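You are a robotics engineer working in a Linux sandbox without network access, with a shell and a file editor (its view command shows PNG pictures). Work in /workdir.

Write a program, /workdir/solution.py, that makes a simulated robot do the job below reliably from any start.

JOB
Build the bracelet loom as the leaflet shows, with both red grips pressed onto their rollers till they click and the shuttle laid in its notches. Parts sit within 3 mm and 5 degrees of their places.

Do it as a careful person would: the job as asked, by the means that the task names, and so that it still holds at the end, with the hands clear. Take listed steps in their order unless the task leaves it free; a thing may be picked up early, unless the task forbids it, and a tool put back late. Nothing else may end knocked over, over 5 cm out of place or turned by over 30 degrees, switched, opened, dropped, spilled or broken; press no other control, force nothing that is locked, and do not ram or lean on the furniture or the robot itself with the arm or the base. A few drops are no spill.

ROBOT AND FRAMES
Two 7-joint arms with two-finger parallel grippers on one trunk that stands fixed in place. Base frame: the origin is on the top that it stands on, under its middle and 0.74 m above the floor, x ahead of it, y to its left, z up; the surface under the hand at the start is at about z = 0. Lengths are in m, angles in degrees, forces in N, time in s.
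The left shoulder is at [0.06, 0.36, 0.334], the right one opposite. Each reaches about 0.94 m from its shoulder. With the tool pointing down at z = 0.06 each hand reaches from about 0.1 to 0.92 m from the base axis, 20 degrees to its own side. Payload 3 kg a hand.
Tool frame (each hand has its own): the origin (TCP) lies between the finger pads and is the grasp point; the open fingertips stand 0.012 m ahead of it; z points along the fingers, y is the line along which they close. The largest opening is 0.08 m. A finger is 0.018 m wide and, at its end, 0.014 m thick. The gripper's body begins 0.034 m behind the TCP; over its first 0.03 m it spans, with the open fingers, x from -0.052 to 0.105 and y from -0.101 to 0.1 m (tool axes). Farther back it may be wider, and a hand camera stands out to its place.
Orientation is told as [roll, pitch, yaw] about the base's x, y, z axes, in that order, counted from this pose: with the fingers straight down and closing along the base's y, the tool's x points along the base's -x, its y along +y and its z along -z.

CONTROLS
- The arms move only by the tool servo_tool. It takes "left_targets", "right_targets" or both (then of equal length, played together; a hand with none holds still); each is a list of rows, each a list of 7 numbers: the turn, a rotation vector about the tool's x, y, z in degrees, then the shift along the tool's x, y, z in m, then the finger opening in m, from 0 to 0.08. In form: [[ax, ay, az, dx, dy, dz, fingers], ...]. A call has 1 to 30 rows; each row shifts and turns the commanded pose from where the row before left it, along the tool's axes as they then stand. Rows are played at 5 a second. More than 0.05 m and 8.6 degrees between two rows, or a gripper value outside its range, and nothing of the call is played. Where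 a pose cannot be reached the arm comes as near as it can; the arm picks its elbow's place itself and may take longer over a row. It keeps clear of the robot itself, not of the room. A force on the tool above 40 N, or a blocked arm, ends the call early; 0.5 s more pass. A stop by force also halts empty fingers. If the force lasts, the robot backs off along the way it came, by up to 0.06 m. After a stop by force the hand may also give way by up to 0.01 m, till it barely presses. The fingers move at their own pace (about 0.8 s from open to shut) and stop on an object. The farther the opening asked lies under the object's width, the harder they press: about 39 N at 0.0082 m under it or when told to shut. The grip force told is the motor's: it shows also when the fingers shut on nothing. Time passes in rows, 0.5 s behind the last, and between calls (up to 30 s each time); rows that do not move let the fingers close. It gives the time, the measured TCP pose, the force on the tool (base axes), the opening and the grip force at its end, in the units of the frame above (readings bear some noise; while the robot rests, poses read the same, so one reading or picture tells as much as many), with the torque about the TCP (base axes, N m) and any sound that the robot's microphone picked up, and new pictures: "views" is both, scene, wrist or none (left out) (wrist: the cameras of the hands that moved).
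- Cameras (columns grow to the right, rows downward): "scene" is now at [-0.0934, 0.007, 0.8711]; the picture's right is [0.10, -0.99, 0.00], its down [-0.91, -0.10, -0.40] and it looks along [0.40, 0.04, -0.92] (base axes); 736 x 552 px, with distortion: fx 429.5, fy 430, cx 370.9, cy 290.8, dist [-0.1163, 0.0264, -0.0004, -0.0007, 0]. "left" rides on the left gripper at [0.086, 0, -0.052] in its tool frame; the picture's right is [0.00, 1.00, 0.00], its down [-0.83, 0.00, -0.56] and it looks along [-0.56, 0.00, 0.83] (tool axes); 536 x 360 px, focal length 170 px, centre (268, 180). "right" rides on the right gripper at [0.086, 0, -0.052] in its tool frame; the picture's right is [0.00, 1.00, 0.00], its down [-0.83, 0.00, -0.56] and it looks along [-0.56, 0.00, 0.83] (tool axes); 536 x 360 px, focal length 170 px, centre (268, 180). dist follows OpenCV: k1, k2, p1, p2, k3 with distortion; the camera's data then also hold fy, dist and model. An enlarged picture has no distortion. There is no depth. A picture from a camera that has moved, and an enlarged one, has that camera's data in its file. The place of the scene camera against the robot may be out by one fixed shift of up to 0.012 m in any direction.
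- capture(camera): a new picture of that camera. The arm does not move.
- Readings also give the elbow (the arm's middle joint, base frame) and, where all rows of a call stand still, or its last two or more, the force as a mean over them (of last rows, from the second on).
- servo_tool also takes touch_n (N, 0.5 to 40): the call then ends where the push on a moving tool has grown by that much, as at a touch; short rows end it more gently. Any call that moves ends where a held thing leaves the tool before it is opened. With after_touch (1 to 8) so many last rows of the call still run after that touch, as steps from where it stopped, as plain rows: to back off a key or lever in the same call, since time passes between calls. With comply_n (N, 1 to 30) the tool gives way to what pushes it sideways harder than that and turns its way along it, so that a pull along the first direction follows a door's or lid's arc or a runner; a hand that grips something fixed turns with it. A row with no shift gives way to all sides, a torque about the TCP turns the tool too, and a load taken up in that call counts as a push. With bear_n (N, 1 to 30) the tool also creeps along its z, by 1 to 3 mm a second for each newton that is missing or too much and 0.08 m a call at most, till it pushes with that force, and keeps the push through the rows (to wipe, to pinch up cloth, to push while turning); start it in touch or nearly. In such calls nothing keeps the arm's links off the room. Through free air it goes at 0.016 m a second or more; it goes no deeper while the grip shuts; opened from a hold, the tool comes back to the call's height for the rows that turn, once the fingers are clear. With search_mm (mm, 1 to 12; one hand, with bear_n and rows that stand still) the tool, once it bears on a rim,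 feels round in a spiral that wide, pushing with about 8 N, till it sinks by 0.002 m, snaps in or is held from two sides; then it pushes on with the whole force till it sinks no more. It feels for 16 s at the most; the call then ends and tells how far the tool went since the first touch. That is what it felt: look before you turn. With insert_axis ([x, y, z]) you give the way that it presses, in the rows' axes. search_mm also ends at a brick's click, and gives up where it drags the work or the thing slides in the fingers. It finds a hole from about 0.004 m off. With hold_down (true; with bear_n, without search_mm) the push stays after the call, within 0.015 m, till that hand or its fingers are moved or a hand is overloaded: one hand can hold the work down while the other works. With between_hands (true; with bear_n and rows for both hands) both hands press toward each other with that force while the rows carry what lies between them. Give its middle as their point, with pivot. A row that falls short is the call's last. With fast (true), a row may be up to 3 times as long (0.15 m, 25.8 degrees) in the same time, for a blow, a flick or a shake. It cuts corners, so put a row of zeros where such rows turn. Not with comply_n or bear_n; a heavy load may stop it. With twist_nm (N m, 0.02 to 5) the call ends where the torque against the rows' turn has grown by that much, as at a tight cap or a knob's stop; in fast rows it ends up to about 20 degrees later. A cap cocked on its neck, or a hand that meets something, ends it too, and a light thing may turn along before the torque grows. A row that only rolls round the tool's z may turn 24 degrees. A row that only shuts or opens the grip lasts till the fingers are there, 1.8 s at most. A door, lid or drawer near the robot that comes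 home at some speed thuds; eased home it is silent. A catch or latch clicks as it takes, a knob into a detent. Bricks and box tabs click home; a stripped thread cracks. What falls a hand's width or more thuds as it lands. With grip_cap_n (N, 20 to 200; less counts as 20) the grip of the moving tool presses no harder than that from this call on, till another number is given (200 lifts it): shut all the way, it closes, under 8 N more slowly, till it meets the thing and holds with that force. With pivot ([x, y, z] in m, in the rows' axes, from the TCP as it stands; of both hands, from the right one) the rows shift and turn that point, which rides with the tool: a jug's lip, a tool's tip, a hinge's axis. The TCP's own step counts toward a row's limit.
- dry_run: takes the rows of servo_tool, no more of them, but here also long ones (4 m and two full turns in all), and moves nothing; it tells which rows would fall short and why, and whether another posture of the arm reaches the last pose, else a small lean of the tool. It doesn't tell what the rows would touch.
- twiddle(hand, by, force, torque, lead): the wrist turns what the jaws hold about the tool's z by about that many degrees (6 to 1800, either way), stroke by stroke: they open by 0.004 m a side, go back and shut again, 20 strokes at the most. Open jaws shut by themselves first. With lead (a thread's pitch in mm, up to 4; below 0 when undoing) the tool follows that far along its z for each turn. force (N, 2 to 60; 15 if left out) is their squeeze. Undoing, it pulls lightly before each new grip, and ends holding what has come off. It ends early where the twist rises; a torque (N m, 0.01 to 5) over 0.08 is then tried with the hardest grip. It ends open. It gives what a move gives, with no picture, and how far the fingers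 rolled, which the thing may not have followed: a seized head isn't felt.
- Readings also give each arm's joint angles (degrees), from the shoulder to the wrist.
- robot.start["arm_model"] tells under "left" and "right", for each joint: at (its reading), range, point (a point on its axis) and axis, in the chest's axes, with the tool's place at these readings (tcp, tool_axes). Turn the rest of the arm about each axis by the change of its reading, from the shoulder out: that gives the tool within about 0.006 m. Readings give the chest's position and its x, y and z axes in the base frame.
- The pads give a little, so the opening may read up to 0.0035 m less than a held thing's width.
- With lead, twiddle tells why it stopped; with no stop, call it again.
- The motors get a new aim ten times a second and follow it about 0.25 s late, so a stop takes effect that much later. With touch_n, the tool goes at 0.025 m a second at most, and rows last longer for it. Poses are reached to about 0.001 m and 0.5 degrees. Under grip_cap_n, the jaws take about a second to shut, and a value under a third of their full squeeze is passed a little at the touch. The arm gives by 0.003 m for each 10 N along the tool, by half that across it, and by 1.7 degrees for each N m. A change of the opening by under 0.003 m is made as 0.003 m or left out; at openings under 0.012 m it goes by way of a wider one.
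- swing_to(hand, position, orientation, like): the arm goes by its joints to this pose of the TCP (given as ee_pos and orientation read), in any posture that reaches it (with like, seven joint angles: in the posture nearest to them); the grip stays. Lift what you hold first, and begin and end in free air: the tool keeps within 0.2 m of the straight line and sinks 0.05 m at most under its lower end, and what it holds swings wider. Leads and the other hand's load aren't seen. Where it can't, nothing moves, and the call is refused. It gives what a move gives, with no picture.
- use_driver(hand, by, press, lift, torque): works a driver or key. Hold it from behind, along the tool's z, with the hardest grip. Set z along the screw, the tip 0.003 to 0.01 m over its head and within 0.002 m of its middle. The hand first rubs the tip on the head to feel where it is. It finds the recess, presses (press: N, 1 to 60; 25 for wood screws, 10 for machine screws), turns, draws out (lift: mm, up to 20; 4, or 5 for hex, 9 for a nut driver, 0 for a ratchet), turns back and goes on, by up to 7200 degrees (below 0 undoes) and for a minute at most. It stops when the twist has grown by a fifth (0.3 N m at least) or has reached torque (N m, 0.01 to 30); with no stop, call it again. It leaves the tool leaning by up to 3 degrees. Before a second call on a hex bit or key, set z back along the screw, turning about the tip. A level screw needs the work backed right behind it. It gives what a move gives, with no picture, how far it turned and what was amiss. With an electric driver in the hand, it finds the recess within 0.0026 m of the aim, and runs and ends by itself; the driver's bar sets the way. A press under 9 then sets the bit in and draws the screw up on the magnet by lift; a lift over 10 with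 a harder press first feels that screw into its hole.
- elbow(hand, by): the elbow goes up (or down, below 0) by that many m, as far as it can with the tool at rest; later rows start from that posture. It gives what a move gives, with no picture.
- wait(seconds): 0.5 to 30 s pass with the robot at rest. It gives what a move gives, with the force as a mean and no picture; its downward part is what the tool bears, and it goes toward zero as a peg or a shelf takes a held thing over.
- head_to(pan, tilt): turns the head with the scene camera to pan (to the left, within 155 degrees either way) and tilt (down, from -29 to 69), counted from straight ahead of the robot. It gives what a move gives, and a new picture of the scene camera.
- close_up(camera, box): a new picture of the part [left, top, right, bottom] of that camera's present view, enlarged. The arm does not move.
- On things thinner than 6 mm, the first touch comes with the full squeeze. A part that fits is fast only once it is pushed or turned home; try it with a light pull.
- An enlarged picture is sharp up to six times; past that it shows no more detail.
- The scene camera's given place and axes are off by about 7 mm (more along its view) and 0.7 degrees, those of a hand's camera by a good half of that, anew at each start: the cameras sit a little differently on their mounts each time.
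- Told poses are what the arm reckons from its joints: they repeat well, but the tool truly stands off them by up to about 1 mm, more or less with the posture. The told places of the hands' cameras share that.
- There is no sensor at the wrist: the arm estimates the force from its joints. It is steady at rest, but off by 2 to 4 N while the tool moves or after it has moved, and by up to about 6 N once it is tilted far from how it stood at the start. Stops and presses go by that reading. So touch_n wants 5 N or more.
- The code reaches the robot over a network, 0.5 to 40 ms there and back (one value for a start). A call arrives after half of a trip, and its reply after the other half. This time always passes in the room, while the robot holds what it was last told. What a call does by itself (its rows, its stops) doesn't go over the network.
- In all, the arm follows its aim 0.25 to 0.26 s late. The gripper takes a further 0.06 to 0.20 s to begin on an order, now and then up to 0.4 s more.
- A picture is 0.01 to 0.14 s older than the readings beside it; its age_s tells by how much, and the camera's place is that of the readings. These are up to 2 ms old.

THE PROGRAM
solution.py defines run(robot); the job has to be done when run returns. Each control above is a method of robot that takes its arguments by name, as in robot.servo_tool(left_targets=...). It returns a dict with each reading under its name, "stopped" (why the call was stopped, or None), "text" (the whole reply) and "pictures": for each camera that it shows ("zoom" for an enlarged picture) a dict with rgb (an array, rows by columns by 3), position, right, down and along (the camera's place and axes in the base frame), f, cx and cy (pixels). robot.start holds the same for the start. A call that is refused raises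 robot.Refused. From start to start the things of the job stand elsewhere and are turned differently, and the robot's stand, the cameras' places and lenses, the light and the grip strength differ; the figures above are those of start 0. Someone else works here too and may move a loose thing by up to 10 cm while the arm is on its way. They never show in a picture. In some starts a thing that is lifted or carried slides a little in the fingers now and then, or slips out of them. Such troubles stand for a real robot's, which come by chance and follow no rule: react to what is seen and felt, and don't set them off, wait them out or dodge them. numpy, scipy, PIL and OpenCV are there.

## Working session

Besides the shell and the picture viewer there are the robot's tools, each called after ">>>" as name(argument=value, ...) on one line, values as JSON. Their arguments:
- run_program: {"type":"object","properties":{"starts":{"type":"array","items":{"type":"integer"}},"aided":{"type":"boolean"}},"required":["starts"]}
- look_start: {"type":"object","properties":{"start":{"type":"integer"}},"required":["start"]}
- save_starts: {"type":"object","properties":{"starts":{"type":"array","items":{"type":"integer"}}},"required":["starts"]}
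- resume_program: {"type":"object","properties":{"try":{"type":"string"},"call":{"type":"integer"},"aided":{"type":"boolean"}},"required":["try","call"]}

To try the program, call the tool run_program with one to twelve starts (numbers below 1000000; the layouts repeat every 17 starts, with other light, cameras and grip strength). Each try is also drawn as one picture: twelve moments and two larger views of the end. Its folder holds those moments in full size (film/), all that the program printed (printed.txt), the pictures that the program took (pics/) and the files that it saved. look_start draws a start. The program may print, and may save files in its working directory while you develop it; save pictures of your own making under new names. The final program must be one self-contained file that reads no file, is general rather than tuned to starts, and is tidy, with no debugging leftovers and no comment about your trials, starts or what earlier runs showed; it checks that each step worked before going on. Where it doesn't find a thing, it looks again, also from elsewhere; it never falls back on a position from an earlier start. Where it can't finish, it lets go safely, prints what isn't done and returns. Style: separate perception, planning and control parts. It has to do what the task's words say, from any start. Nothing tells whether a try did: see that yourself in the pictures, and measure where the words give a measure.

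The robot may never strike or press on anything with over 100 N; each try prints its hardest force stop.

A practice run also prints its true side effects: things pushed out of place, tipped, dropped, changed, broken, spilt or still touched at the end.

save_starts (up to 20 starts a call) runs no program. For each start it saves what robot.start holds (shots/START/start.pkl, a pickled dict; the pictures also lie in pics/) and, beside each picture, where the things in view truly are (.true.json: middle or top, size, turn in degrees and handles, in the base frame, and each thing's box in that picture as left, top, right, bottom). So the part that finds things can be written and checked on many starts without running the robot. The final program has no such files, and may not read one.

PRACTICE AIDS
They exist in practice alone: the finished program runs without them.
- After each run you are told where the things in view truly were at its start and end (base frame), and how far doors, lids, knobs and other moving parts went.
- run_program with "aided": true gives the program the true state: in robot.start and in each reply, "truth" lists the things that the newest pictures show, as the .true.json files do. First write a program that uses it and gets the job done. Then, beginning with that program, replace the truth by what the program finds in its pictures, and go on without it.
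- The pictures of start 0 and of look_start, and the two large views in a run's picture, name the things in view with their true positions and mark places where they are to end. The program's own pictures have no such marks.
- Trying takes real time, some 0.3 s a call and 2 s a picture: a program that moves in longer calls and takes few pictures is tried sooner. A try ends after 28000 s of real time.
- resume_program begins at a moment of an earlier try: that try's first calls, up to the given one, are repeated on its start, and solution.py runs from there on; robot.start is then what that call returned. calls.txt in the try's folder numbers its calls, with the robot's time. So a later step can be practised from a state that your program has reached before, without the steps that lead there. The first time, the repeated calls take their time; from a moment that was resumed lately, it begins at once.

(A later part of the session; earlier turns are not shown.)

```bash
cd /workdir; cat dev/p1_models.py dev/p1b_robot.py
```

```text
# ======================================================================================
# Models: the kit, the loom that the leaflet shows, and the robot
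# ======================================================================================

BASE_TOP = 22
SIDE_Y = 45
SIDE_TOP = 56
TENON_X, TENON_DEPTH = 80, 12
AXLE_RADIUS, AXLE_TIP, AXLE_TAIL = 5, 68, -53
# The cuts in a side's upper edge, in millimetres: middle, width and height of the floor.
ROLLER_CUTS = ((-105, 11, 30), (105, 11, 30))
COMB_CUTS = ((-65, 7, 44), (65, 7, 44))
HEDDLE_CUT = (-18, 9, 38)
SHUTTLE_CUT = (25, 25.5, 49)


def base_shape():
    inner, outer, half = SIDE_Y - 6.1, SIDE_Y + 6.1, 15.1
    heights = (9, BASE_TOP)
    pieces = [box((-140, 140), (-66, 66), (0, 9))]
    pieces += [box((-140, 140), ys, heights) for ys in ((-66, -outer), (-inner, inner), (outer, 66))]
    pieces += [box(xs, ys, heights) for ys in ((-outer, -inner), (inner, outer)) for xs in (
        (-140, -TENON_X - half), (half - TENON_X, TENON_X - half), (TENON_X + half, 140))]
    return Shape([(piece, "brown") for piece in pieces], bevel=0.5 * MM)


def side_shape():
    cuts = sorted([*ROLLER_CUTS, *COMB_CUTS, HEDDLE_CUT, SHUTTLE_CUT])
    walls = [-130, *(x + sign * width / 2 for x, width, _ in cuts for sign in (-1, 1)), 130]
    pieces = [box((-130, 130), (-6, 6), (0, 30))]
    pieces += [box((x - width / 2, x + width / 2), (-6, 6), (30, floor))
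               for x, width, floor in cuts if floor > 30]
    for left, right in zip(walls[::2], walls[1::2]):
        a, b = (4 if abs(wall) == 130 else 1.3 for wall in (left, right))
        pieces.append(plate([(left, 30), (right, 30), (left, SIDE_TOP - a), (left + a, SIDE_TOP),
                             (right - b, SIDE_TOP), (right, SIDE_TOP - b)], 12))
    for x in (-TENON_X, TENON_X):
        pieces.append(plate([(x + sign * half, z) for sign in (-1, 1)
                             for half, z in ((15, 0), (15, -9), (13.5, -TENON_DEPTH))], 12))
    return Shape([(piece, "wood") for piece in pieces], bevel=0.5 * MM)


def roller_shape():
    drum = lathe([(-38, 12), (-36, 14), (36, 14), (38, 12)], 8, phase=0.5)
    long_end = lathe([(38, AXLE_RADIUS), (AXLE_TIP - 2, AXLE_RADIUS), (AXLE_TIP, 3.6)], 16)
    short_end = lathe([(AXLE_TAIL, AXLE_RADIUS), (-38, AXLE_RADIUS)], 16)
    return Shape([(drum, "wood"), (long_end, "steel"), (short_end, "steel")])


def grip_shape():
    """The bore opens toward +x; the origin lies in the middle of the ribbed ring."""
    core = lathe([(-14, 12), (-11, 15), (7, 15)], 24)
    rib = np.vstack([box((-7, 7), (-3.4, 3.4), (14.5,)), box((-7, 7), (-0.8, 0.8), (16.7,))])
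    ribs = [apply(turn("x", angle), rib) for angle in range(0, 360, 30)]
    bore_rim = lathe([(7, AXLE_RADIUS), (7.1, AXLE_RADIUS)], 16)
    return Shape([(piece, "red") for piece in [core, *ribs]] + [(bore_rim, "any")])


def comb_shape():
    pieces = [box((-62, 62), (-3, 3), (8, 28)), box((-35, 35), (-3, 3), (28, 32)),
              plate([(s * x, z) for s in (-1, 1) for x, z in ((38.4, 8), (38.4, 1.5), (37, 0))], 6)]
    hook = ((51.6, 8), (51.6, 3), (54.5, 0), (58.5, 0), (62, 3.5), (62, 8))
    pieces += [plate([(sign * x, z) for x, z in hook], 6) for sign in (-1, 1)]
    return Shape([(piece, "teal") for piece in pieces], bevel=0.3 * MM)


def heddle_shape():
    pieces = [box((-37, 37), (-4, 4), (0, 72)), box((-60, -37), (-4, 4), (30, 52)),
              box((37, 60), (-4, 4), (30, 52))]
    return Shape([(piece, "white") for piece in pieces], bevel=0.5 * MM)


def shuttle_shape():
    prong = ((31, 0), (65, 0), (75, 7), (75, 12), (31, 12))
    pieces = [(np.array([(sx * x, sy * y, z) for x, y in prong for z in (-2.5, 2.5)]) * MM, "wood")
              for sx in (-1, 1) for sy in (-1, 1)]
    yarn = lathe([(-31, 12.5), (31, 12.5)], 16) * (1, 1, 8.6 / 12.5)
    return Shape(pieces + [(yarn, "pink")])


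def leaflet_shape():
    """A leaning board with a white margin; the origin is the middle of its foot."""
    margin = [box((-210, 210), (0, 2), zs) for zs in ((0, 8), (289, 297))]
    margin += [box(xs, (0, 2), (8, 289)) for xs in ((-210, -202), (202, 210))]
    pieces = [(piece, "white") for piece in margin] + [(box((-202, 202), (0, 2), (8, 289)), "any")]
    return Shape([(apply(turn("x", -27), piece), colour) for piece, colour in pieces])


@dataclass
class Pinch:
    """A way to hold a part: the tool's pose on it, the width there and how much it is disliked."""
    pose: np.ndarray
    width: float
    cost: float


def pinches(xs, zs, width, roll=0, y=0):
    """Pinches on a grid in millimetres; the first x and the first z are the best."""
    return [Pinch(shift(x * MM, y * MM, z * MM) @ turn("x", roll), width * MM,
                  abs(x) / 25 + abs(z - zs[0]) / 8) for x in xs for z in zs]


def edge_pinches(xs, z, width, thickness):
    """Pinches from edge to edge, for a plate that lies on either face."""
    return [pinch for sign in (-1, 1)
            for pinch in pinches(xs, (z,), width, roll=90, y=sign * (15 - thickness / 2))]


@dataclass(eq=False)
class Kind:
    """A kind of part, with the turns that leave it alike, its ways to lie and to be held."""
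    name: str
    shape: Shape
    colour: str
    twins: list
    lies: list
    pinches: list = field(default_factory=list)
    rest: Shape = None


def turns(axis, count):
    return [turn(axis, 360 * k / count) for k in range(count)]


def lying(height, axis="x", degrees=0):
    return shift(z=height * MM) @ turn(axis, degrees)


LEAFLET = Kind("leaflet", leaflet_shape(), "white", turns("z", 1), [lying(0)])
BASE = Kind("base", base_shape(), "brown", turns("z", 2), [lying(0)])
SIDE = Kind("side", side_shape(), "wood", turns("z", 1),
            [lying(18), lying(6, "x", 90), lying(6, "x", -90)],
            pinches((0, -42, 49), (36, 46), 12) + edge_pinches((0, -42, 49), 28, 56, 12),
            rest=Shape([(box((-107, 107), (-23, 23), (-18, -12)), "any"),
                        (box((-107, 107), (-13, 13), (-12, 10)), "any")]))
ROLLER = Kind("roller", roller_shape(), "wood", turns("x", 8), [lying(13)],
              pinches((0, -15, 15), (2.5,), 26))
GRIP = Kind("grip", grip_shape(), "red", turns("x", 12),
            [lying(7, "y", 90), lying(14, "y", -90), lying(16.4)],
            pinches((-8.5, -3, 2), (0,), 33))
COMB = Kind("comb", comb_shape(), "teal", turns("z", 2), [lying(6), lying(3, "x", 90)],
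            pinches((0, -24, 24), (28, 33, 37), 6) + edge_pinches((0, -24, 24), 16, 32, 6),
            rest=Shape([(box((-35, 35), (-25, 25), (-6, 0)), "any"),
                        (box((-35, 35), (-9, 9), (0, 12)), "any")]))
HEDDLE = Kind("heddle", heddle_shape(), "white", turns("z", 2), [lying(6), lying(4, "x", 90)],
              pinches((0, -24, 24), (66,), 8) + edge_pinches((-50, 50), 41, 22, 8), rest=COMB.rest)
SHUTTLE = Kind("shuttle", shuttle_shape(), "pink",
               [a @ b for a in turns("z", 2) for b in turns("x", 2)], [lying(8.6)],
               pinches((0, -15, 15), (7, 10), 25))


def seat(cut, height):
    """A place across the loom, over a cut's floor; x points to the loom's front, which is -y."""
    x, _, floor = cut
    return shift(x * MM, 0, (BASE_TOP + floor + height) * MM) @ turn("z", -90)


SIDE_SEATS = [shift(0, sign * SIDE_Y * MM, BASE_TOP * MM) for sign in (1, -1)]
ROLLER_SEATS = [seat(cut, AXLE_RADIUS) for cut in ROLLER_CUTS]
GRIP_ON_ROLLER = shift(x=60 * MM) @ turn("z", 180)
COMB_SEATS = [seat(cut, -8) for cut in COMB_CUTS]
HEDDLE_SEAT = seat(HEDDLE_CUT, -30)
SHUTTLE_SEAT = seat(SHUTTLE_CUT, 2.5)


HANDS = ("left", "right")
OTHER = {"left": "right", "right": "left"}
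FINGERS_DOWN = turn("y", 180)
WIDEST = 0.08
SHOULDERS = {"left": np.array([0.06, 0.36, 0.334]), "right": np.array([0.06, -0.36, 0.334])}
JOINT_SIGNS = {"left": np.array([-1, 1, -1, 1, -1, 1, -1]), "right": np.ones(7)}
JOINT_LOW = np.array([-164, -99, -164, 6, -164, -33, -209])
JOINT_HIGH = np.array([164, 99, 164, 174, 164, 179, 119])
UPPER_ARM = np.array([0.0825, 0, 0.316])
FOREARM = np.array([-0.0825, 0, 0.384])
WRIST = np.array([-0.088, 0, 0.207])
HAND_CAMERA = shift(0.086, 0, -0.052) @ turn("y", -34.3) @ turn("z", 90)

FINGER = Shape([(piece, "any") for piece in (
    np.vstack([box((-9, 9), (0, 14), (-8, 8.5)), box((-5.5, 5.5), (0, 14), (12,))]),
    np.vstack([box((-9, 9), (7, 15), (-8,)), box((-10.5, 10.5), (13, 26), (-24,))]),
    box((-10.5, 10.5), (12, 26), (-38, -24)))])
PALM = Shape([(piece, "any") for piece in (
    np.vstack([box((-17, 17), (-96, 96), (-37.5,)), box((-22, 22), (-103, 103), (-44, -85)),
               box((-32, 32), (-30, 30), (-55, -100))]),
    box((-52, -28), (-18, 18), (-82, -44)))])
CAMERA_BODY = Shape([(apply(HAND_CAMERA, box((-15, 15), (-13, 13), (-25, 1))), "any"),
                     (plate([(30, -100), (30, -88), (90, -62), (90, -76)], 12), "any")])
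TRUNK = Shape([(box((-100, 20), (-55, 55), (0, 70)), "any"),
               (box((-120, 65), (-30, 30), (70, 125)), "any"),
               (box((-100, 10), (-25, 25), (125, 900)), "any")])
# Balls that fill the arm's links: the joint that carries one, its place there and its radius.
ARM_BALLS = (
    (-1, (-0.04, 0, -0.28), 0.11), (-1, (0, 0, -0.2), 0.07), (-1, (0, 0, -0.14), 0.07),
    (-1, (0, 0, -0.07), 0.08), (1, (0, 0.065, 0), 0.07), (1, (0, -0.065, 0), 0.07),
    (1, (0, 0, 0.08), 0.08), (1, (0, 0, 0.16), 0.065), (2, (0.02, 0, 0.24), 0.07),
    (3, (0, 0.05, 0), 0.065), (3, (0, -0.05, 0), 0.065), (3, (-0.07, 0, 0.08), 0.065),
    (4, (0, 0, -0.22), 0.06), (4, (0, 0, -0.14), 0.065), (4, (0, 0, -0.07), 0.065),
    (4, (0, 0.06, 0), 0.06), (4, (0, -0.06, 0), 0.06), (5, (0, 0, 0), 0.055),
    (5, (-0.088, 0, -0.04), 0.055), (5, (-0.088, 0, 0.02), 0.05), (5, (-0.088, 0, 0.07), 0.05),
    (6, (0, 0.065, -0.115), 0.035), (6, (0, -0.065, -0.115), 0.035))
BALL_RADII = np.array([radius for _, _, radius in ARM_BALLS])
STAND_BALLS, ELBOW_BALLS, WRIST_BALLS = slice(0, 8), slice(8, None), slice(15, None)


def joint_frames(hand, joints):
    """The frame behind each joint; the last one is the tool's."""
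    angles = JOINT_SIGNS[hand] * joints
    links = (SHOULDERS[hand], (0, 0, 0), (0, 0, 0), UPPER_ARM, FOREARM, (0, 0, 0), WRIST)
    frames, pose = [], np.eye(4)
    for link, axis, angle in zip(links, "zyzyzyz", angles):
        pose = pose @ shift(*link) @ turn(axis, angle)
        frames.append(pose)
    return frames


def arm_balls(hand, frames):
    carriers = frames + [shift(*SHOULDERS[hand])]
    return np.array([apply(carriers[joint], place) for joint, place, _ in ARM_BALLS])


def finger_solids(tool, opening):
    return [(FINGER, tool @ turn("z", side) @ shift(y=opening / 2)) for side in (0, 180)]


def postures(hand, tool):
    """Joint angles that put the tool at a pose, for each value of the last joint on a grid."""
    def about(axis, radians):
        return Rotation.from_rotvec(np.outer(radians, np.eye(3)[axis])).as_matrix()

    signs = JOINT_SIGNS[hand]
    q7 = np.radians(np.tile(np.arange(JOINT_LOW[6], JOINT_HIGH[6], 2.0), 2)) * signs[6]
    wrist_axes = tool[:3, :3] @ about(2, -q7)
    shoulder = (SHOULDERS[hand] - tool[:3, 3]) @ wrist_axes + WRIST
    upper, fore = np.linalg.norm(UPPER_ARM), np.linalg.norm(FOREARM)
    bend = (dot(shoulder, shoulder) - upper ** 2 - fore ** 2) / (2 * upper * fore)
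    q4 = np.arccos(bend.clip(-1, 1)) + np.arcsin(UPPER_ARM[0] / upper) - np.arcsin(FOREARM[0] / fore)
    from_forearm = -about(1, -q4) @ UPPER_ARM - FOREARM
    sin5 = -shoulder[:, 1] / from_forearm[:, 0]
    q5 = np.arcsin(sin5.clip(-1, 1))
    q5[len(q5) // 2:] = np.pi - q5[len(q5) // 2:]
    q6 = (np.arctan2(from_forearm[:, 0] * np.cos(q5), from_forearm[:, 2])
          - np.arctan2(shoulder[:, 0], shoulder[:, 2]))
    axes = wrist_axes @ about(1, -q6) @ about(2, -q5) @ about(1, -q4)
    found = []
    for side in (1, -1):
        q1 = np.arctan2(side * axes[:, 1, 2], side * axes[:, 0, 2])
        q2 = side * np.arccos(axes[:, 2, 2].clip(-1, 1))
        q3 = np.arctan2(side * axes[:, 2, 1], -side * axes[:, 2, 0])
        joints = np.degrees(np.stack([q1, q2, q3, q4, q5, q6, q7], axis=1)) * signs
        joints = (joints - JOINT_LOW) % 360 + JOINT_LOW
        found.append(joints[(abs(bend) < 1) & (abs(sin5) < 1) & (joints < JOINT_HIGH).all(axis=1)])
    return np.vstack(found)


@dataclass
class RobotState:
    """Joint angles, tool pose and finger opening of each hand."""
    joints: dict
    tools: dict
    openings: dict
```

```bash
cd /workdir; cat dev/p2_perception.py
```

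```text
# ======================================================================================
# Perception
# ======================================================================================

# A colour is a stroke in the plane of log(red/green) and log(blue/green), counted from the
# table's colour: its two ends and its width.
COLOURS = {
    "wood": ((0.29, -0.35), (0.47, -0.70), 0.10),
    "brown": ((0.36, -0.20), (0.62, -0.55), 0.10),
    "red": ((0.62, -0.12), (1.25, -0.26), 0.15),
    "pink": ((0.55, 0.06), (0.75, 0.17), 0.14),
    "teal": ((-0.32, -0.03), (-0.85, -0.04), 0.18),
    "white": ((0.14, -0.16), (0.24, -0.29), 0.09),
    "steel": ((0.0, 0.0), (0.2, -0.15), 0.15),
    "any": ((0.0, 0.0), (0.1, 0.0), 10.0),
}
# How far a pose may be off before a fit: along its own x, y, z in mm, then round them in degrees.
ON_TABLE = (10, 10, 0.3, 0.05, 0.05, 5)
FREE = (10, 10, 10, 5, 5, 5)
HAND_MOUNT, SCENE_MOUNT = (5, 5, 5, 0.6, 0.6, 0.6), (8, 8, 12, 0.8, 0.8, 0.8)
ARM_PLAY = (0.4, 0.4, 0.4, 0.04, 0.04, 0.04)


def ramp(value, start, end):
    """Runs from 0 at start to 1 at end."""
    return np.clip((value - start) / (end - start), 0, 1)


def chroma(rgb):
    logs = np.log(rgb.astype(np.float32) + 4)
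    return logs[..., ::2] - logs[..., 1:2]


def table_chroma(rgb):
    """The table is the bluest large thing in view, which gives a camera's colour cast."""
    values = chroma(cv2.GaussianBlur(rgb, (0, 0), 2)).reshape(-1, 2)
    blueness = values[:, 1] - values[:, 0]
    low, high = np.percentile(blueness, (82, 97))
    return np.median(values[(blueness >= low) & (blueness <= high)], axis=0)


class Frame:
    """A pose relative to a parent, which is another frame, a hand's name or None."""

    def __init__(self, local, parent=None):
        self.local, self.parent = local, parent

    def pose(self, tools=None):
        if self.parent is None:
            return self.local
        outer = tools[self.parent] if self.parent in HANDS else self.parent.pose(tools)
        return outer @ self.local

    def chain(self):
        return [self] + (self.parent.chain() if isinstance(self.parent, Frame) else [])


class Body(Frame):
    """A frame that carries a shape."""

    def __init__(self, shape, local=None, parent=None):
        super().__init__(local, parent)
        self.shape = shape


class View:
    """A picture without distortion, with its camera and the robot's state at that moment."""

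    def __init__(self, picture, camera, mount, cast, state):
        rgb = picture["rgb"]
        self.focal = picture["f"]
        self.centre = np.array([picture["cx"], picture["cy"]]) - 0.5
        if picture.get("dist") is not None:
            pinhole = np.diag([self.focal, self.focal, 1.0])
            pinhole[:2, 2] = self.centre
            lens = pinhole.copy()
            lens[1, 1] = picture["fy"]
            rgb = cv2.undistort(rgb, lens, np.asarray(picture["dist"], float), None, pinhole)
        self.image = cv2.GaussianBlur(rgb.astype(np.float32), (0, 0), 0.8)
        self.size = np.array(rgb.shape[1::-1])
        if camera in HANDS:
            self.told = state.tools[camera] @ HAND_CAMERA
        else:
            axes = np.array([picture["right"], picture["down"], picture["along"]]).T
            self.told = make_pose(Rotation.from_matrix(axes).as_matrix(), picture["position"])
        self.mount, self.play, self.state = mount, Frame(np.eye(4)), state
        self._chroma, self._likeness = chroma(self.image) - cast, {}
        self.covered = self._robot_mask()

    def pose(self):
        return self.told @ self.play.local @ self.mount.local

    def project(self, points):
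        seen = apply(inverse(self.pose()), points)
        return seen[..., :2] / np.maximum(seen[..., 2:], 1e-3) * self.focal + self.centre

    def on_plane(self, pixels, height):
        """Where the rays through pixels meet a level plane."""
        camera, flat = self.pose(), (np.asarray(pixels) - self.centre) / self.focal
        rays = np.concatenate([flat, np.ones_like(flat[..., :1])], axis=-1) @ camera[:3, :3].T
        return camera[:3, 3] + rays * (height - camera[2, 3]) / np.minimum(rays[..., 2:], -1e-6)

    def likeness(self, colour):
        """How much each pixel looks like a colour, from 0 to 1."""
        if colour not in self._likeness:
            start, end, width = (np.float32(value) for value in COLOURS[colour])
            stroke, offset = end - start, self._chroma - start
            share = np.clip(offset @ stroke / (stroke @ stroke), 0, 1)
            miss = np.linalg.norm(offset - share[..., None] * stroke, axis=-1)
            self._likeness[colour] = ramp(miss, width, width / 2).astype(np.float32)
        return self._likeness[colour]

    def outline(self, corners):
        return cv2.convexHull(self.project(corners).clip(-1e4, 1e4).astype(np.float32))[:, 0]

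    def _robot_mask(self):
        """Pixels that show the robot rather than the table."""
        mask = np.zeros(self.size[::-1], np.uint8)
        to_camera = inverse(self.pose())
        for hand in HANDS:
            balls = arm_balls(hand, joint_frames(hand, self.state.joints[hand]))
            for ball, radius in zip(apply(to_camera, balls)[1:], BALL_RADII[1:]):
                if ball[2] > 1.5 * radius:
                    corners = apply(self.pose(), ball + radius * ROUND)
                    cv2.fillConvexPoly(mask, self.outline(corners).round().astype(np.int32), 1)
        return mask

    def gripper_solids(self):
        tools, openings = self.state.tools, self.state.openings
        return [solid for hand in HANDS
                for solid in [(PALM, tools[hand]), *finger_solids(tools[hand], openings[hand])]]


ROUND = unit(box((-1, 0, 1), (-1, 0, 1), (-1, 0, 1)))


class Edges:
    """The edges of a body that a view should show, and the evidence for them in the picture."""

    STEP = 0.75

    def __init__(self, view, body, others):
        self.view, self.body = view, body
        shape, pose = body.shape, body.pose(view.state.tools)
        eye = view.pose()[:3, 3]
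        sight = unit(apply(inverse(pose), eye) - shape.edge_points)
        first, second = shape.edge_normals
        facing = np.stack([dot(first, sight), dot(second, sight)])
        # A flat face that is seen at a grazing angle mirrors the room and has no colour of its own.
        rim = (facing - np.where(dot(first, second) < 0.3, 0.1, 0)).prod(axis=0) < 0
        crease = (facing.min(axis=0) > 0.15) & (dot(first, second) < 0.3)
        across = np.cross(shape.edge_directions, sight)
        chosen = (rim | crease) & (np.linalg.norm(across, axis=1) > 0.25)
        across = unit(across * np.sign(dot(across, first + second))[:, None])
        inset = (first + second) / (1 + dot(first, second))[:, None]
        points = shape.edge_points + rim[:, None] * shape.bevel * (across - inset)

        world = apply(pose, shape.edge_points)
        pixels = view.project(world)
        chosen &= ((pixels > 4) & (pixels < view.size - 5)).all(axis=1)
        index = np.flatnonzero(chosen)
        self.expected = max(1, np.count_nonzero(rim[index]))
        index = index[view.covered[tuple(pixels[index].round().astype(int).T[::-1])] == 0]
        solids = [(other.shape, other.pose(view.state.tools)) for other in others if other is not body]
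        for solid, place in [(shape, pose), *solids, *view.gripper_solids()]:
            local = inverse(place)
            index = index[~solid.hides(apply(local, eye), apply(local, world[index]))]
        self.points, self.across, self.rim = points[index], across[index], rim[index]
        self.directions, self.colours = shape.edge_directions[index], shape.edge_colours[index]

    def scan(self, reach):
        """Scores, along the normal of each edge point, how much the picture looks like that edge."""
        view, pose = self.view, self.body.pose(self.view.state.tools)
        self.world = apply(pose, self.points)
        self.seen = apply(inverse(view.pose()), self.world)
        self.scale = view.focal / np.maximum(self.seen[:, 2], 0.01)
        self.pixels = view.project(self.world)
        along = unit(view.project(apply(pose, self.points + MM * self.directions)) - self.pixels)
        outward = view.project(apply(pose, self.points + MM * self.across)) - self.pixels
        self.normals = unit(outward - along * dot(outward, along)[:, None])
        self.reach = np.clip(reach * self.scale, 2, 50)
        count = int(self.reach.max() / self.STEP) + 8
        self.offsets = np.arange(-count, count + 1) * self.STEP
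        grid = np.float32(self.pixels[:, None] + self.offsets[:, None] * self.normals[:, None])

        def sample(image):
            return cv2.remap(image, grid, None, cv2.INTER_LINEAR, borderMode=cv2.BORDER_REPLICATE)

        profile = sample(view.image)
        self.slope = np.linalg.norm(gaussian_filter1d(profile, 1.2, axis=1, order=1), axis=-1)
        contrast = self.slope / (gaussian_filter1d(profile.mean(axis=-1), 4, axis=1) + 40)
        likeness = np.zeros(grid.shape[:2], np.float32)
        for colour in np.unique(self.colours):
            likeness[self.colours == colour] = sample(view.likeness(colour))[self.colours == colour]
        likeness = gaussian_filter1d(likeness, 1.5, axis=1)
        inside, outside = np.roll(likeness, 5, axis=1), np.roll(likeness, -5, axis=1)
        plausible = inside * np.where(self.rim[:, None], 1 - 0.5 * outside, 0.5 * outside)
        peaks = (self.slope >= np.roll(self.slope, 1, 1)) & (self.slope > np.roll(self.slope, -1, 1))
        peaks &= np.abs(self.offsets) <= self.reach[:, None]
        self.scores = peaks * plausible * contrast ** 2 / (contrast ** 2 + 0.025 ** 2)

    def match(self, expected):
        """Offset in pixels and score of the best edge near an expected offset, for each point."""
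        nearness = np.exp(-2 * ((self.offsets - expected[:, None]) / self.reach[:, None]) ** 2)
        best = (self.scores * nearness).argmax(axis=1).clip(1, len(self.offsets) - 2)
        rows = np.arange(len(best))
        before, at, after = (self.slope[rows, best + k] for k in (-1, 0, 1))
        fine = 0.5 * (after - before) / np.maximum(2 * at - before - after, 1e-6)
        return self.offsets[best] + self.STEP * fine.clip(-1, 1), self.scores[rows, best]

    def jacobians(self):
        """How each point moves along its normal when one of the frames under it is moved."""
        view = self.view
        depth = -dot(self.normals, self.seen[:, :2] / self.seen[:, 2:])
        pull = np.c_[self.normals, depth] * self.scale[:, None]
        camera = -np.c_[pull, np.cross(self.seen, pull)]
        found = {view.mount: camera, view.play: camera}
        for frame in self.body.chain():
            pose = frame.pose(view.state.tools)
            local = pull @ view.pose()[:3, :3].T @ pose[:3, :3]
            found[frame] = np.c_[local, np.cross(apply(inverse(pose), self.world), local)]
        return found


def visible_edges(views, bodies, others):
    edges = [Edges(view, body, others) for view in views for body in bodies]
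    return [edge for edge in edges if len(edge.points) > 3]


def fit(views, bodies, spreads, others=(), reaches=(5 * MM, 2.5 * MM, 1.2 * MM, 0.8 * MM)):
    """Adjusts frames until the edges of the bodies lie on the edges in the pictures.

    spreads tells for each frame to adjust how far it may be off; others may hide the bodies.
    """
    columns = {frame: slice(6 * k, 6 * k + 6) for k, frame in enumerate(spreads)}
    before = [inverse(frame.local) for frame in spreads]
    units = np.repeat([MM, np.radians(1)], 3)
    stiffness = np.concatenate([(np.array(spread) * units) ** -2.0 for spread in spreads.values()])
    for reach in reaches:
        terms = []
        for edges in visible_edges(views, bodies, others):
            edges.scan(reach)
            jacobian = np.zeros((len(edges.points), len(stiffness)))
            for frame, block in edges.jacobians().items():
                if frame in columns:
                    jacobian[:, columns[frame]] = block
            terms.append((edges, jacobian))
        drift = np.concatenate([to_twist(back @ frame.local) for back, frame in zip(before, spreads)])
        step = np.zeros(len(stiffness))
        for tolerance in (1.0, 0.6, 0.4, 0.3):
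            normal, gradient = np.diag(stiffness), -stiffness * drift
            for edges, jacobian in terms:
                expected = jacobian @ step
                offsets, scores = edges.match(expected)
                variance = 8 * (0.3 ** 2 + (0.12 * MM * edges.scale) ** 2)
                miss = (offsets - expected) / (tolerance * edges.reach)
                weighted = jacobian.T * (scores ** 2 / variance / (1 + miss ** 2) ** 2)
                normal, gradient = normal + weighted @ jacobian, gradient + weighted @ offsets
            step = np.linalg.solve(normal, gradient)
        for frame, column in columns.items():
            frame.local = frame.local @ from_twist(step[column])


def agreement(views, body, others=()):
    """The share of a body's visible outline that the pictures bear out, from 0 to 1."""
    found = total = 0.0
    for edges in visible_edges(views, [body], others):
        edges.scan(0.8 * MM)
        found += ramp(edges.scores.max(axis=1), 0.1, 0.4)[edges.rim].sum()
        total += np.count_nonzero(edges.rim)
    return found / (total + 4)


WORK_AREA = np.array([(0.0, -0.75), (0.66, 0.7)])


def silhouette(view, shape, pose, colour=None, corner=(0, 0), size=None):
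    """Mask of a shape, or of its pieces of one colour, in a window of the picture."""
    mask = np.zeros((view.size if size is None else size)[::-1], np.uint8)
    for corners, piece_colour in zip(shape.pieces, shape.colours):
        if colour in (None, piece_colour):
            outline = (view.outline(apply(pose, corners)) - corner) * 16
            cv2.fillConvexPoly(mask, outline.round().astype(np.int32), 1, shift=4)
    return mask


class ColourSearch:
    """Looks for a kind of part anywhere on the table by the patch of colour that it would show."""

    RING = 3

    def __init__(self, view, kind, known):
        self.view, self.kind = view, kind
        self.unseen = view.covered > 0
        solids = [(body.shape, body.pose(view.state.tools)) for body in known]
        for shape, pose in solids + view.gripper_solids():
            if apply(inverse(view.pose()) @ pose, shape.corners)[:, 2].min() > 0.01:
                self.unseen |= silhouette(view, shape, pose) > 0
        self.likeness = np.where(self.unseen, np.float32(0.2), view.likeness(kind.colour))

    def _scores(self, pose, slack):
        """How well the patch fits for each shift of up to slack pixels; 1 is perfect."""
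        pixels = self.view.project(apply(pose, self.kind.shape.corners))
        corner = np.floor(pixels.min(axis=0)).astype(int) - self.RING - 2
        size = np.ceil(pixels.max(axis=0)).astype(int) + self.RING + 3 - corner
        if (size > 2 * self.view.size).any():
            return np.zeros((2 * slack + 1, 2 * slack + 1), np.float32)
        patch = silhouette(self.view, self.kind.shape, pose, self.kind.colour, corner, size)
        whole = silhouette(self.view, self.kind.shape, pose, None, corner, size)
        ring = cv2.dilate(whole, None, iterations=self.RING + 1) - cv2.dilate(whole, None)
        inner = patch * cv2.blur(np.float32(patch), (3, 3)) ** 3
        kernel = np.float32(inner / max(inner.sum(), 1) - 0.7 * ring / max(ring.sum(), 1))
        window = cv2.warpAffine(self.likeness, np.c_[np.eye(2), slack - corner].astype(float),
                                tuple((size + 2 * slack).tolist()), flags=cv2.INTER_NEAREST,
                                borderValue=0.2)
        return cv2.matchTemplate(window, kernel, cv2.TM_CCORR)

    def _slide(self, pose, slack):
        """The best score near a pose, and the pose shifted there."""
        _, score, _, place = cv2.minMaxLoc(self._scores(pose, slack))
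        middle = apply(pose, (self.kind.shape.low + self.kind.shape.high) / 2)
        there = self.view.on_plane(self.view.project(middle) + place - slack, middle[2])
        return score, moved(pose, there - middle)

    def is_gone(self, pose):
        """True if the place is in plain view and does not show the part."""
        patch = silhouette(self.view, self.kind.shape, pose, self.kind.colour) > 0
        return patch.any() and self.unseen[patch].mean() < 0.25 and self._slide(pose, 2)[0] < 0.3

    def _blobs(self):
        """Middle pixel and half size of each patch of the colour that lies in the work area."""
        _, _, stats, _ = cv2.connectedComponentsWithStats(np.uint8(self.likeness > 0.5))
        for left, top, width, height, area in stats[1:]:
            pixel = np.array([left + width / 2, top + height / 2])
            place = self.view.on_plane(pixel, 0.02)
            scale = self.view.focal / np.linalg.norm(place - self.view.pose()[:3, 3])
            inside = (WORK_AREA[0] < place[:2]).all() and (place[:2] < WORK_AREA[1]).all()
            if inside and area > max(12, (0.25 * self.kind.shape.radius * scale) ** 2):
                yield pixel, min(60, max(width, height) // 2 + 2)

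    def best_turn(self, pixel, slack, lie, yaws=range(0, 360, 10)):
        """Score and pose of the best match near a pixel, for one way to lie."""
        centre = (self.kind.shape.low + self.kind.shape.high) / 2
        middle = apply(lie, centre)

        def placed(place, yaw):
            return shift(*place[:2]) @ turn("z", yaw) @ shift(*-middle[:2]) @ lie

        place = self.view.on_plane(pixel, middle[2])
        for narrower in (3, 1, 0):
            trials = [(*self._slide(placed(place, yaw), slack), yaw) for yaw in yaws]
            score, pose, yaw = max(trials, key=lambda trial: trial[0])
            place, yaws, slack = apply(pose, centre), yaw + narrower * np.arange(-2, 3), 4
        return score, pose

    def candidates(self, least=0.33):
        """Scores and poses of what may be the part, the likeliest first."""
        found = [self.best_turn(pixel, slack, lie)
                 for pixel, slack in self._blobs() for lie in self.kind.lies]
        return sorted((hit for hit in found if hit[0] > least), key=lambda hit: -hit[0])
```

```bash
cd /workdir; cat dev/p3_planning.py dev/common.py dev/t_plan.py dev/lib0.py
```

```text
# ======================================================================================
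# Planning
# ======================================================================================

HOVER = 0.07
PARKED = np.array([-12.0, -35.0, 0.0, 140.0, 0.0, 75.0, -45.0])
AMPLE = 0.03


class Setback(Exception):
    """A step did not work; it may work after another look."""


def gap(solids, obstacles):
    """The least distance between two sets of posed shapes, counted up to AMPLE."""
    least = AMPLE
    for (a, pose_a), (b, pose_b) in itertools.product(solids, obstacles):
        offset = pose_a[:3, 3] - pose_b[:3, 3]
        if offset @ offset > (a.radius + b.radius + AMPLE) ** 2:
            continue
        relative = inverse(pose_b) @ pose_a
        corners = apply(relative, a.corners)
        if max((corners.min(axis=0) - b.high).max(), (b.low - corners.max(axis=0)).max()) > least:
            continue
        for one, other, pose in ((a, b, relative), (b, a, inverse(relative))):
            points = apply(pose, one.probes)
            points = points[((points > other.low - least) & (points < other.high + least)).all(axis=1)]
            if len(points):
                least = min(least, other.distance(points).min())
        if least < 0:
            break
    return least


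def lowest(solids):
    return min(apply(pose, shape.corners)[:, 2].min() for shape, pose in solids)


def lean(tool):
    """The angle between the fingers and straight down."""
    return np.degrees(np.arccos(np.clip(-tool[2, 2], -1, 1)))


def hand_solids(tool):
    return [(PALM, tool), (CAMERA_BODY, tool)]


def discomfort(joints):
    """A cost for postures that are near a joint's end or twisted."""
    room = np.minimum(joints - JOINT_LOW, JOINT_HIGH - joints)
    cramped = 3 * ramp(room, np.array([30, 25, 30, 10, 30, 25, 30]), 0) ** 2 + 1e3 * (room < 2.5)
    twisted = (joints / np.array([110, 130, 110, np.inf, 130, np.inf, np.inf])) ** 2
    stretched = 3 * ramp(joints[..., 3], 65, 30) ** 2 + 1e3 * (joints[..., 3] < 36)
    return (cramped + twisted).sum(axis=-1) + stretched


def nearest_posture(hand, tool, joints, within=45):
    options = postures(hand, tool)
    options = options[(discomfort(options) < 1e3) & (np.abs(options - joints).max(axis=1) < within)]
    return min(options, key=lambda option: np.linalg.norm(option - joints), default=None)


def look_pose(target, yaw, tilt, distance):
    """A tool pose whose camera sees the target a little above the fingers."""
    tool = turn("z", yaw) @ FINGERS_DOWN @ turn("y", tilt)
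    return moved(tool, target - apply(tool @ HAND_CAMERA, distance * np.array([0, -0.15, 0.99])))


@dataclass
class Station:
    """A tool pose to work at, and the posture above it from which it is reached."""
    tool: np.ndarray
    joints: np.ndarray
    hover_joints: np.ndarray
    opening: float
    cost: float


class Room:
    """What one arm has to keep clear of: things on the table, the robot and its other arm."""

    def __init__(self, hand, things, other_joints=PARKED, other_opening=WIDEST):
        self.hand, self.things = hand, things
        frames = joint_frames(OTHER[hand], other_joints)
        self.other_balls = arm_balls(OTHER[hand], frames)
        self.robot = [(TRUNK, np.eye(4)), *hand_solids(frames[-1]),
                      *finger_solids(frames[-1], other_opening)]
        self._stations = {}

    def gripper_gap(self, tool, opening, load=()):
        """Clearance of the gripper, and of a load posed in the tool's frame, from the things."""
        solids = hand_solids(tool) + finger_solids(tool, opening)
        solids += [(shape, tool @ pose) for shape, pose in load]
        height = lowest(solids)
        return height if height < 0 else min(height, gap(solids, self.things))

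    def arm_gap(self, joints, opening, load=()):
        """Clearance of the links from everything, and of the gripper from the robot."""
        frames = joint_frames(self.hand, joints)
        balls, tool = arm_balls(self.hand, frames), frames[-1]
        radii = BALL_RADII[:, None] + BALL_RADII
        own = np.linalg.norm(balls[:, None] - balls, axis=-1) - radii
        other = np.linalg.norm(balls[:, None] - self.other_balls, axis=-1) - radii
        links, sizes = balls[ELBOW_BALLS], BALL_RADII[ELBOW_BALLS]
        gaps = [own[WRIST_BALLS, STAND_BALLS].min(), other.min(), (links[:, 2] - sizes).min()]
        for shape, pose in self.things + self.robot:
            gaps.append(self._ball_gap(shape, pose, links, sizes))
        solids = hand_solids(tool) + finger_solids(tool, opening)
        solids += [(shape, tool @ pose) for shape, pose in load]
        before_wrist = slice(WRIST_BALLS.start - 1)
        around = np.vstack([balls[before_wrist], self.other_balls])
        for shape, pose in solids:
            gaps.append(self._ball_gap(shape, pose, around, np.r_[BALL_RADII[before_wrist], BALL_RADII]))
        return min(*gaps, gap(solids, self.robot))

    @staticmethod
    def _ball_gap(shape, pose, centres, radii):
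        local = apply(inverse(pose), centres)
        rough = np.linalg.norm(local - local.clip(shape.low, shape.high), axis=1) - radii
        if rough.min() > AMPLE:
            return AMPLE
        return np.maximum(rough, shape.distance(local) - radii).min()

    def clear_postures(self, tool, opening, load=(), margin=0.008, tries=8):
        """Postures at a tool pose that touch nothing, the easiest first."""
        options = postures(self.hand, tool)
        costs = discomfort(options)
        for _ in range(tries):
            if not len(costs) or costs.min() >= 1e3:
                return
            joints = options[costs.argmin()]
            costs[np.abs(options - joints).max(axis=1) < 20] = np.inf
            if self.arm_gap(joints, opening, load) >= margin:
                yield joints

    def free_posture(self, tool, opening=WIDEST, load=()):
        if self.gripper_gap(tool, opening, load) < 0.02:
            return None
        return next(self.clear_postures(tool, opening, load, margin=0.02), None)

    def station(self, tool, width, entry=(0, 0, 0)):
        """A way to take or leave a thing of some width at a tool pose, or None.

        The tool comes straight down to the pose shifted by entry, and goes on from there.
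        """
        key = (*(tool[:3].ravel() * 2000).round(), width, *entry)
        if key not in self._stations:
            self._stations[key] = self._find_station(tool, width, np.array(entry))
        return self._stations[key]

    def _find_station(self, tool, width, entry):
        way = [tool] + [moved(tool, entry + UP * HOVER * share) for share in (0, 0.3, 0.6, 1)]
        if lowest(hand_solids(tool) + finger_solids(tool, width)) < 1.5 * MM:
            return None
        if not (discomfort(postures(self.hand, tool)) < 1e3).any():
            return None
        body_gap = gap([solid for pose in way for solid in hand_solids(pose)], self.things)
        if body_gap < 2 * MM:
            return None
        for spare, margin in ((22, 4), (14, 3), (9, 2), (6, 0.5)):
            opening = min(WIDEST, width + spare * MM)
            if all(gap(finger_solids(pose, opening), self.things) >= margin * MM for pose in way):
                break
        else:
            return None
        for joints in self.clear_postures(tool, opening):
            hover = nearest_posture(self.hand, way[-1], joints)
            if hover is not None and self.arm_gap(hover, opening) >= 0.008:
                tight = ramp(spare, 22, 0) + ramp(body_gap, 8 * MM, 0)
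                tight += ramp(self.arm_gap(joints, opening), AMPLE, 0)
                cost = (discomfort(joints) + discomfort(hover)) / 2 + tight
                return Station(tool, joints, hover, opening, cost)
        return None

    def path(self, start, goal, opening, load=()):
        """Postures to swing through, ending with the goal, such that nothing is touched."""
        def clearances(joints):
            tool = joint_frames(self.hand, joints)[-1]
            return np.array([self.gripper_gap(tool, opening, load), self.arm_gap(joints, opening, load)])

        needed = np.minimum(0.028, np.minimum(clearances(start), clearances(goal)) - 3 * MM)
        checked = {}

        def is_clear(a, b):
            key = (*a, *b)
            if key not in checked:
                steps = np.linspace(a, b, int(np.abs(b - a).max() / 2.5) + 2)
                order = np.argsort(np.arange(len(steps)) % 5, kind="stable")
                checked[key] = all((clearances(joints) >= needed).all() for joints in steps[order])
            return checked[key]

        for route in self._routes(start, goal):
            if all(is_clear(a, b) for a, b in itertools.pairwise(route)):
                return [stop for a, b in itertools.pairwise(route) for stop in self._hops(a, b)]
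        raise Setback(f"no clear way for the {self.hand} arm")

    def _routes(self, start, goal):
        """Routes worth trying: straight, by way of higher postures, then by detours."""
        def raised(joints):
            tool = joint_frames(self.hand, joints)[-1]
            outward = unit((tool[:3, 3] - SHOULDERS[self.hand]) * (1, 1, 0))
            higher = (nearest_posture(self.hand, moved(tool, 0.07 * UP + out * outward), joints)
                      for out in (0, 0.04))
            return next((option for option in higher if option is not None), joints)

        leave, arrive = raised(start), raised(goal)
        yield from ([start, *stops, goal] for stops in (
            [], [leave], [arrive], [leave, arrive], [leave, PARKED, arrive]))
        random = np.random.default_rng(0)
        for spread in np.linspace(10, 50, 80):
            detour = (leave + arrive + PARKED) / 3 + random.normal(0, spread, 7)
            if discomfort(detour) < 1e3:
                yield [start, leave, detour, arrive, goal]
                yield [start, detour, goal]

    def _hops(self, start, goal):
        """Cuts a swing into pieces in which the tool stays near a straight line."""
        places = np.array([joint_frames(self.hand, q)[-1][:3, 3] for q in np.linspace(start, goal, 9)])
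        bulge = np.linalg.norm(places - np.linspace(places[0], places[-1], 9), axis=1).max()
        if bulge < 0.12 and places[:, 2].min() > places[[0, -1], 2].min() - 0.03:
            return [goal] if np.abs(goal - start).max() > 0.5 else []
        return self._hops(start, (start + goal) / 2) + self._hops((start + goal) / 2, goal)


@dataclass
class Transfer:
    """How one hand takes a part and where it leaves it; grasp is the tool's pose on the part."""
    hand: str
    grasp: np.ndarray
    width: float
    pick: Station
    place: Station
    cost: float


def is_workable(tool):
    return lean(tool) < 62 and abs(tool[2, 1]) < 0.55


def lean_cost(tool):
    return (lean(tool) / 30) ** 2 + 4 * tool[2, 1] ** 2


GRASPS = {}


def grasps_of(kind):
    """Every pinch of a kind at every tilt at which the hand stays clear of the part itself."""
    if kind not in GRASPS:
        found = {}
        for pinch, tilt, flip in itertools.product(kind.pinches, turns("y", 24), turns("z", 2)):
            grasp = pinch.pose @ tilt @ flip
            if gap(hand_solids(grasp), [(kind.shape, np.eye(4))]) > 6 * MM:
                for twin in kind.twins:
                    key = tuple((twin @ grasp * 2000).round().ravel())
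                    found.setdefault(key, Pinch(twin @ grasp, pinch.width, pinch.cost))
        GRASPS[kind] = list(found.values())
    return GRASPS[kind]


def plan_place(room, kind, grasp, width, goals, entry=(0, 0, 0)):
    """The easiest station at which a part, held in this way, gets to one of the goal poses."""
    tools = [goal @ twin @ grasp for goal in goals for twin in kind.twins]
    stations = [room.station(tool, width, entry) for tool in tools if is_workable(tool)]
    return min(filter(None, stations), key=lambda s: s.cost + lean_cost(s.tool), default=None)


def plan_transfer(rooms, kind, pose, goals, entry=(0, 0, 0), avoid=()):
    """The easiest way for one of the hands to bring a part from its pose to a goal, or None.

    avoid lists hands and tool poses at which taking the part has already failed.
    """
    best = None
    options = [(grasp.cost + lean_cost(pose @ grasp.pose), grasp)
               for grasp in grasps_of(kind) if is_workable(pose @ grasp.pose)]
    for (cost, grasp), room in itertools.product(sorted(options, key=lambda o: o[0]), rooms):
        if best and cost + 1 > best.cost:
            break
        tool = pose @ grasp.pose
        cost += sum(3 for hand, failed in avoid
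                    if hand == room.hand and np.less(separation(tool, failed), (0.02, 20)).all())
        place = plan_place(room, kind, grasp.pose, grasp.width, goals, entry)
        if not place or best and cost + place.cost + lean_cost(place.tool) > best.cost:
            continue
        pick = room.station(tool, grasp.width)
        if pick:
            cost += pick.cost + place.cost + lean_cost(place.tool)
            if not best or cost < best.cost:
                best = Transfer(room.hand, grasp.pose, grasp.width, pick, place, cost)
    return best


def plan_backing(hand, things, roller, press):
    """A station at which a hand holds a seated roller while the other presses a grip on."""
    rooms = [Room(hand, things, joints, press.opening) for joints in (press.joints, press.hover_joints)]
    best = None
    for x, tilt, flip in itertools.product((-15, -5), (0, 15, 30), (0, 180)):
        tool = roller @ shift(x * MM, 0, 3 * MM) @ turn("y", -tilt) @ turn("x", 180) @ turn("z", flip)
        station = rooms[0].station(tool, ROLLER.pinches[0].width)
        if station and min(room.arm_gap(joints, station.opening) for room in rooms
                           for joints in (station.joints, station.hover_joints)) > 0.012:
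            station.cost += flip / 120
            best = station if not best or station.cost < best.cost else best
    return best
import pickle,json,time,sys,glob,os
for f in sorted(glob.glob('/workdir/dev/p[0-9]*.py')): exec(compile(open(f).read(),f,'exec'))
from PIL import Image
np.set_printoptions(suppress=True,linewidth=200,precision=3)
def tw(T): t=to_twist(T); return np.r_[t[:3]*1000,np.degrees(t[3:])].round(2)
def overlay(view,bodies,others=(),s=2,reach=0.001):
    im=cv2.resize(view.image.clip(0,255).astype('u1'),None,fx=s,fy=s,interpolation=cv2.INTER_CUBIC)
    for e in visible_edges([view],bodies,others):
        e.scan(reach); o,sc=e.match(np.zeros(len(e.points)))
        for p,c,r in zip(e.pixels,sc,e.rim):
            cv2.circle(im,tuple((((p+.5)*s-.5)*4).round().astype(int).tolist()),3,((0,255,0) if r else (0,255,255)) if c>.25 else (255,0,0) if r else (255,128,0),-1,cv2.LINE_AA,2)
    return im
def grid(ims,cols,out='/tmp/a.png'):
    h=max(i.shape[0] for i in ims); w=max(i.shape[1] for i in ims); rows=-(-len(ims)//cols)
    W=np.zeros((h*rows,w*cols,3),'u1')
    for k,i in enumerate(ims): W[k//cols*h:k//cols*h+i.shape[0],k%cols*w:k%cols*w+i.shape[1]]=i
    Image.fromarray(W).save(out)
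def state_of(st):
    return RobotState({h:np.array(st[h+'_joint angles']) for h in HANDS},{h:make_pose(Rotation.from_euler('xyz',st[h+'_orientation'],degrees=True).as_matrix(),st[h+'_ee_pos'])@FINGERS_DOWN for h in HANDS},{h:st[h+'_finger_gap'] for h in HANDS})
def truth_of(s):
    T={}
    for c in ['scene','left','right']:
        for t in json.load(open(f'/workdir/shots/{s}/pics/000_{c}.true.json'))['things']: T[(t['name'],tuple(t['centre']))]=t
    return list(T.values())
exec(open('dev/common.py').read())
def layout(s):
    parts=[]; fixed=[]
    for t in truth_of(s):
        n=t['name'].split()[-1]; T=shift(*t['centre'][:2])@turn('z',t['yaw'])
        if n=='base': base=T
        elif n=='leaflet': fixed.append((LEAFLET.shape,T@shift(y=-.0965)))
        elif n!='rest':
            k={k.name:k for k in(SIDE,ROLLER,GRIP,COMB,HEDDLE,SHUTTLE)}[n]
            if k is ROLLER: T=T@turn('z',-90)@shift(x=-.0075)
            parts.append([k,T@k.lies[0]])
            if k.rest: fixed.append((k.rest,parts[-1][1]))
    return base,parts,fixed
if __name__=='__main__':
  for s in map(int,sys.argv[1:]):
    for tw_ in BASE.twins:
        base,parts,fixed=layout(s); L=base@tw_; out=[]; t0=time.time(); done=[]
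        for k,seats in((SIDE,SIDE_SEATS),(ROLLER,ROLLER_SEATS),(GRIP,[r@GRIP_ON_ROLLER for r in ROLLER_SEATS]),(COMB,COMB_SEATS),(HEDDLE,[HEDDLE_SEAT]),(SHUTTLE,[SHUTTLE_SEAT])):
            for p,se in zip([p for p in parts if p[0] is k],seats):
                things=fixed+[(BASE.shape,L)]+[(q[0].shape,q[1]) for q in parts if q is not p]
                entry=tuple(-.025*L[:3,1]) if k is GRIP else (0,0,0)
                tr=plan_transfer([Room(h,things) for h in HANDS],k,p[1],[L@se],entry)
                o=k.name[:2]+(f":{tr.hand[0]}{tr.cost:.1f}" if tr else ':XXX')
                if tr and lean(tr.pick.tool)>1: o+=f"/{lean(tr.pick.tool):.0f}"
                if k is GRIP and tr:
                    R=L@se@inverse(GRIP_ON_ROLLER)
                    b=plan_backing(OTHER[tr.hand],[t for t in things if not np.allclose(t[1],R)],R,tr.place); o+=f"+{b.cost:.1f}" if b else '+XXX'
                out.append(o); p[1]=L@se
        print(s,f"{heading(-L[:3,1]):.0f} {time.time()-t0:.0f}s",' '.join(out),flush=True)
import numpy as np, pickle, time
from scipy.spatial.transform import Rotation as Rot
from PIL import Image
R0=np.diag([-1.,1,-1])
def rot(ax,deg): return Rot.from_euler(ax,deg,degrees=True).as_matrix()
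def pose(p=(0,0,0),R=None):
    T=np.eye(4); T[:3,3]=p
    if R is not None: T[:3,:3]=R
    return T
def down(p,yaw=0,tilt=0): return pose(p,rot('z',yaw)@R0@rot('y',tilt))
inv=np.linalg.inv
class Rb:
    def __init__(s,robot):
        s.r=robot; s.last=robot.start; s.f={h:s.last[h+'_finger_gap'] if s.last[h+'_grasp_force']<3 else 0 for h in('left','right')}; s.n=0; s.shots=[]
    def T(s,h): return pose(s.last[h+'_ee_pos'],rot('xyz',s.last[h+'_orientation'])@R0)
    def rows(s,A,B,f,step=0.04,turn=8):
        rv=Rot.from_matrix(A[:3,:3].T@B[:3,:3]).as_rotvec(); d=B[:3,3]-A[:3,3]
        n=max(1,int(np.ceil(max(np.linalg.norm(d)/step,np.degrees(np.linalg.norm(rv))/turn))))
        out=[]
        for i in range(n):
            R=A[:3,:3]@Rot.from_rotvec(rv*i/n).as_matrix()
            out.append([*np.degrees(rv/n).tolist(),*(R.T@d/n).tolist(),f])
        return out
    def go(s,h,T,f=None,step=0.04,turn=8,verbose=False,**kw):
        if f is not None: s.f[h]=f
        rows=s.rows(s.T(h),T,s.f[h],step,turn)
        for i in range(0,len(rows),30):
            s.last=s.r.servo_tool(**{h+'_targets':rows[i:i+30]},**kw)
            if s.last['stopped']: print('STOP',s.last['stopped']); break
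        E=inv(T)@s.T(h)
        print(h,'t',s.last['time_s'],'at',s.last[h+'_ee_pos'],'err',(E[:3,3]*1000).round(1),np.degrees(Rot.from_matrix(E[:3,:3]).as_rotvec()).round(2),'F',s.last[h+'_force'],'q',s.last[h+'_joint angles'],'gap',s.last[h+'_finger_gap'])
        if verbose: print(s.last['text'])
    def grip(s,h,f):
        s.f[h]=f
        s.last=s.r.servo_tool(**{h+'_targets':[[0,0,0,0,0,0,f]]*2})
        print('grip',s.last[h+'_finger_gap'],s.last[h+'_grasp_force'],s.last[h+'_force'],s.last['stopped'])
    def snap(s,name,cam,box=None):
        if box is None: r=s.r.capture(camera=cam); p=r['pictures'][cam]
        else: r=s.r.close_up(camera=cam,box=box); p=r['pictures']['zoom']
        p=dict(p,cam=cam,name=name,TL=s.T('left'),TR=s.T('right'),truth=r.get('truth'))
        s.shots.append(p); Image.fromarray(p['rgb']).save(name+'.png')
        return r
    def save(s): pickle.dump(s.shots,open('shots.pkl','wb'))
CAM=pose([0.086,0,-0.052],np.array([[0,1,0],[-0.8265,0,-0.563],[-0.563,0,0.8265]]).T)
def look(target,dist,yaw,tilt=0):
    T=down([0,0,0],yaw,tilt); C=T@CAM
    T[:3,3]=np.array(target)-C[:3,2]*dist-C[:3,3]
    return T
```

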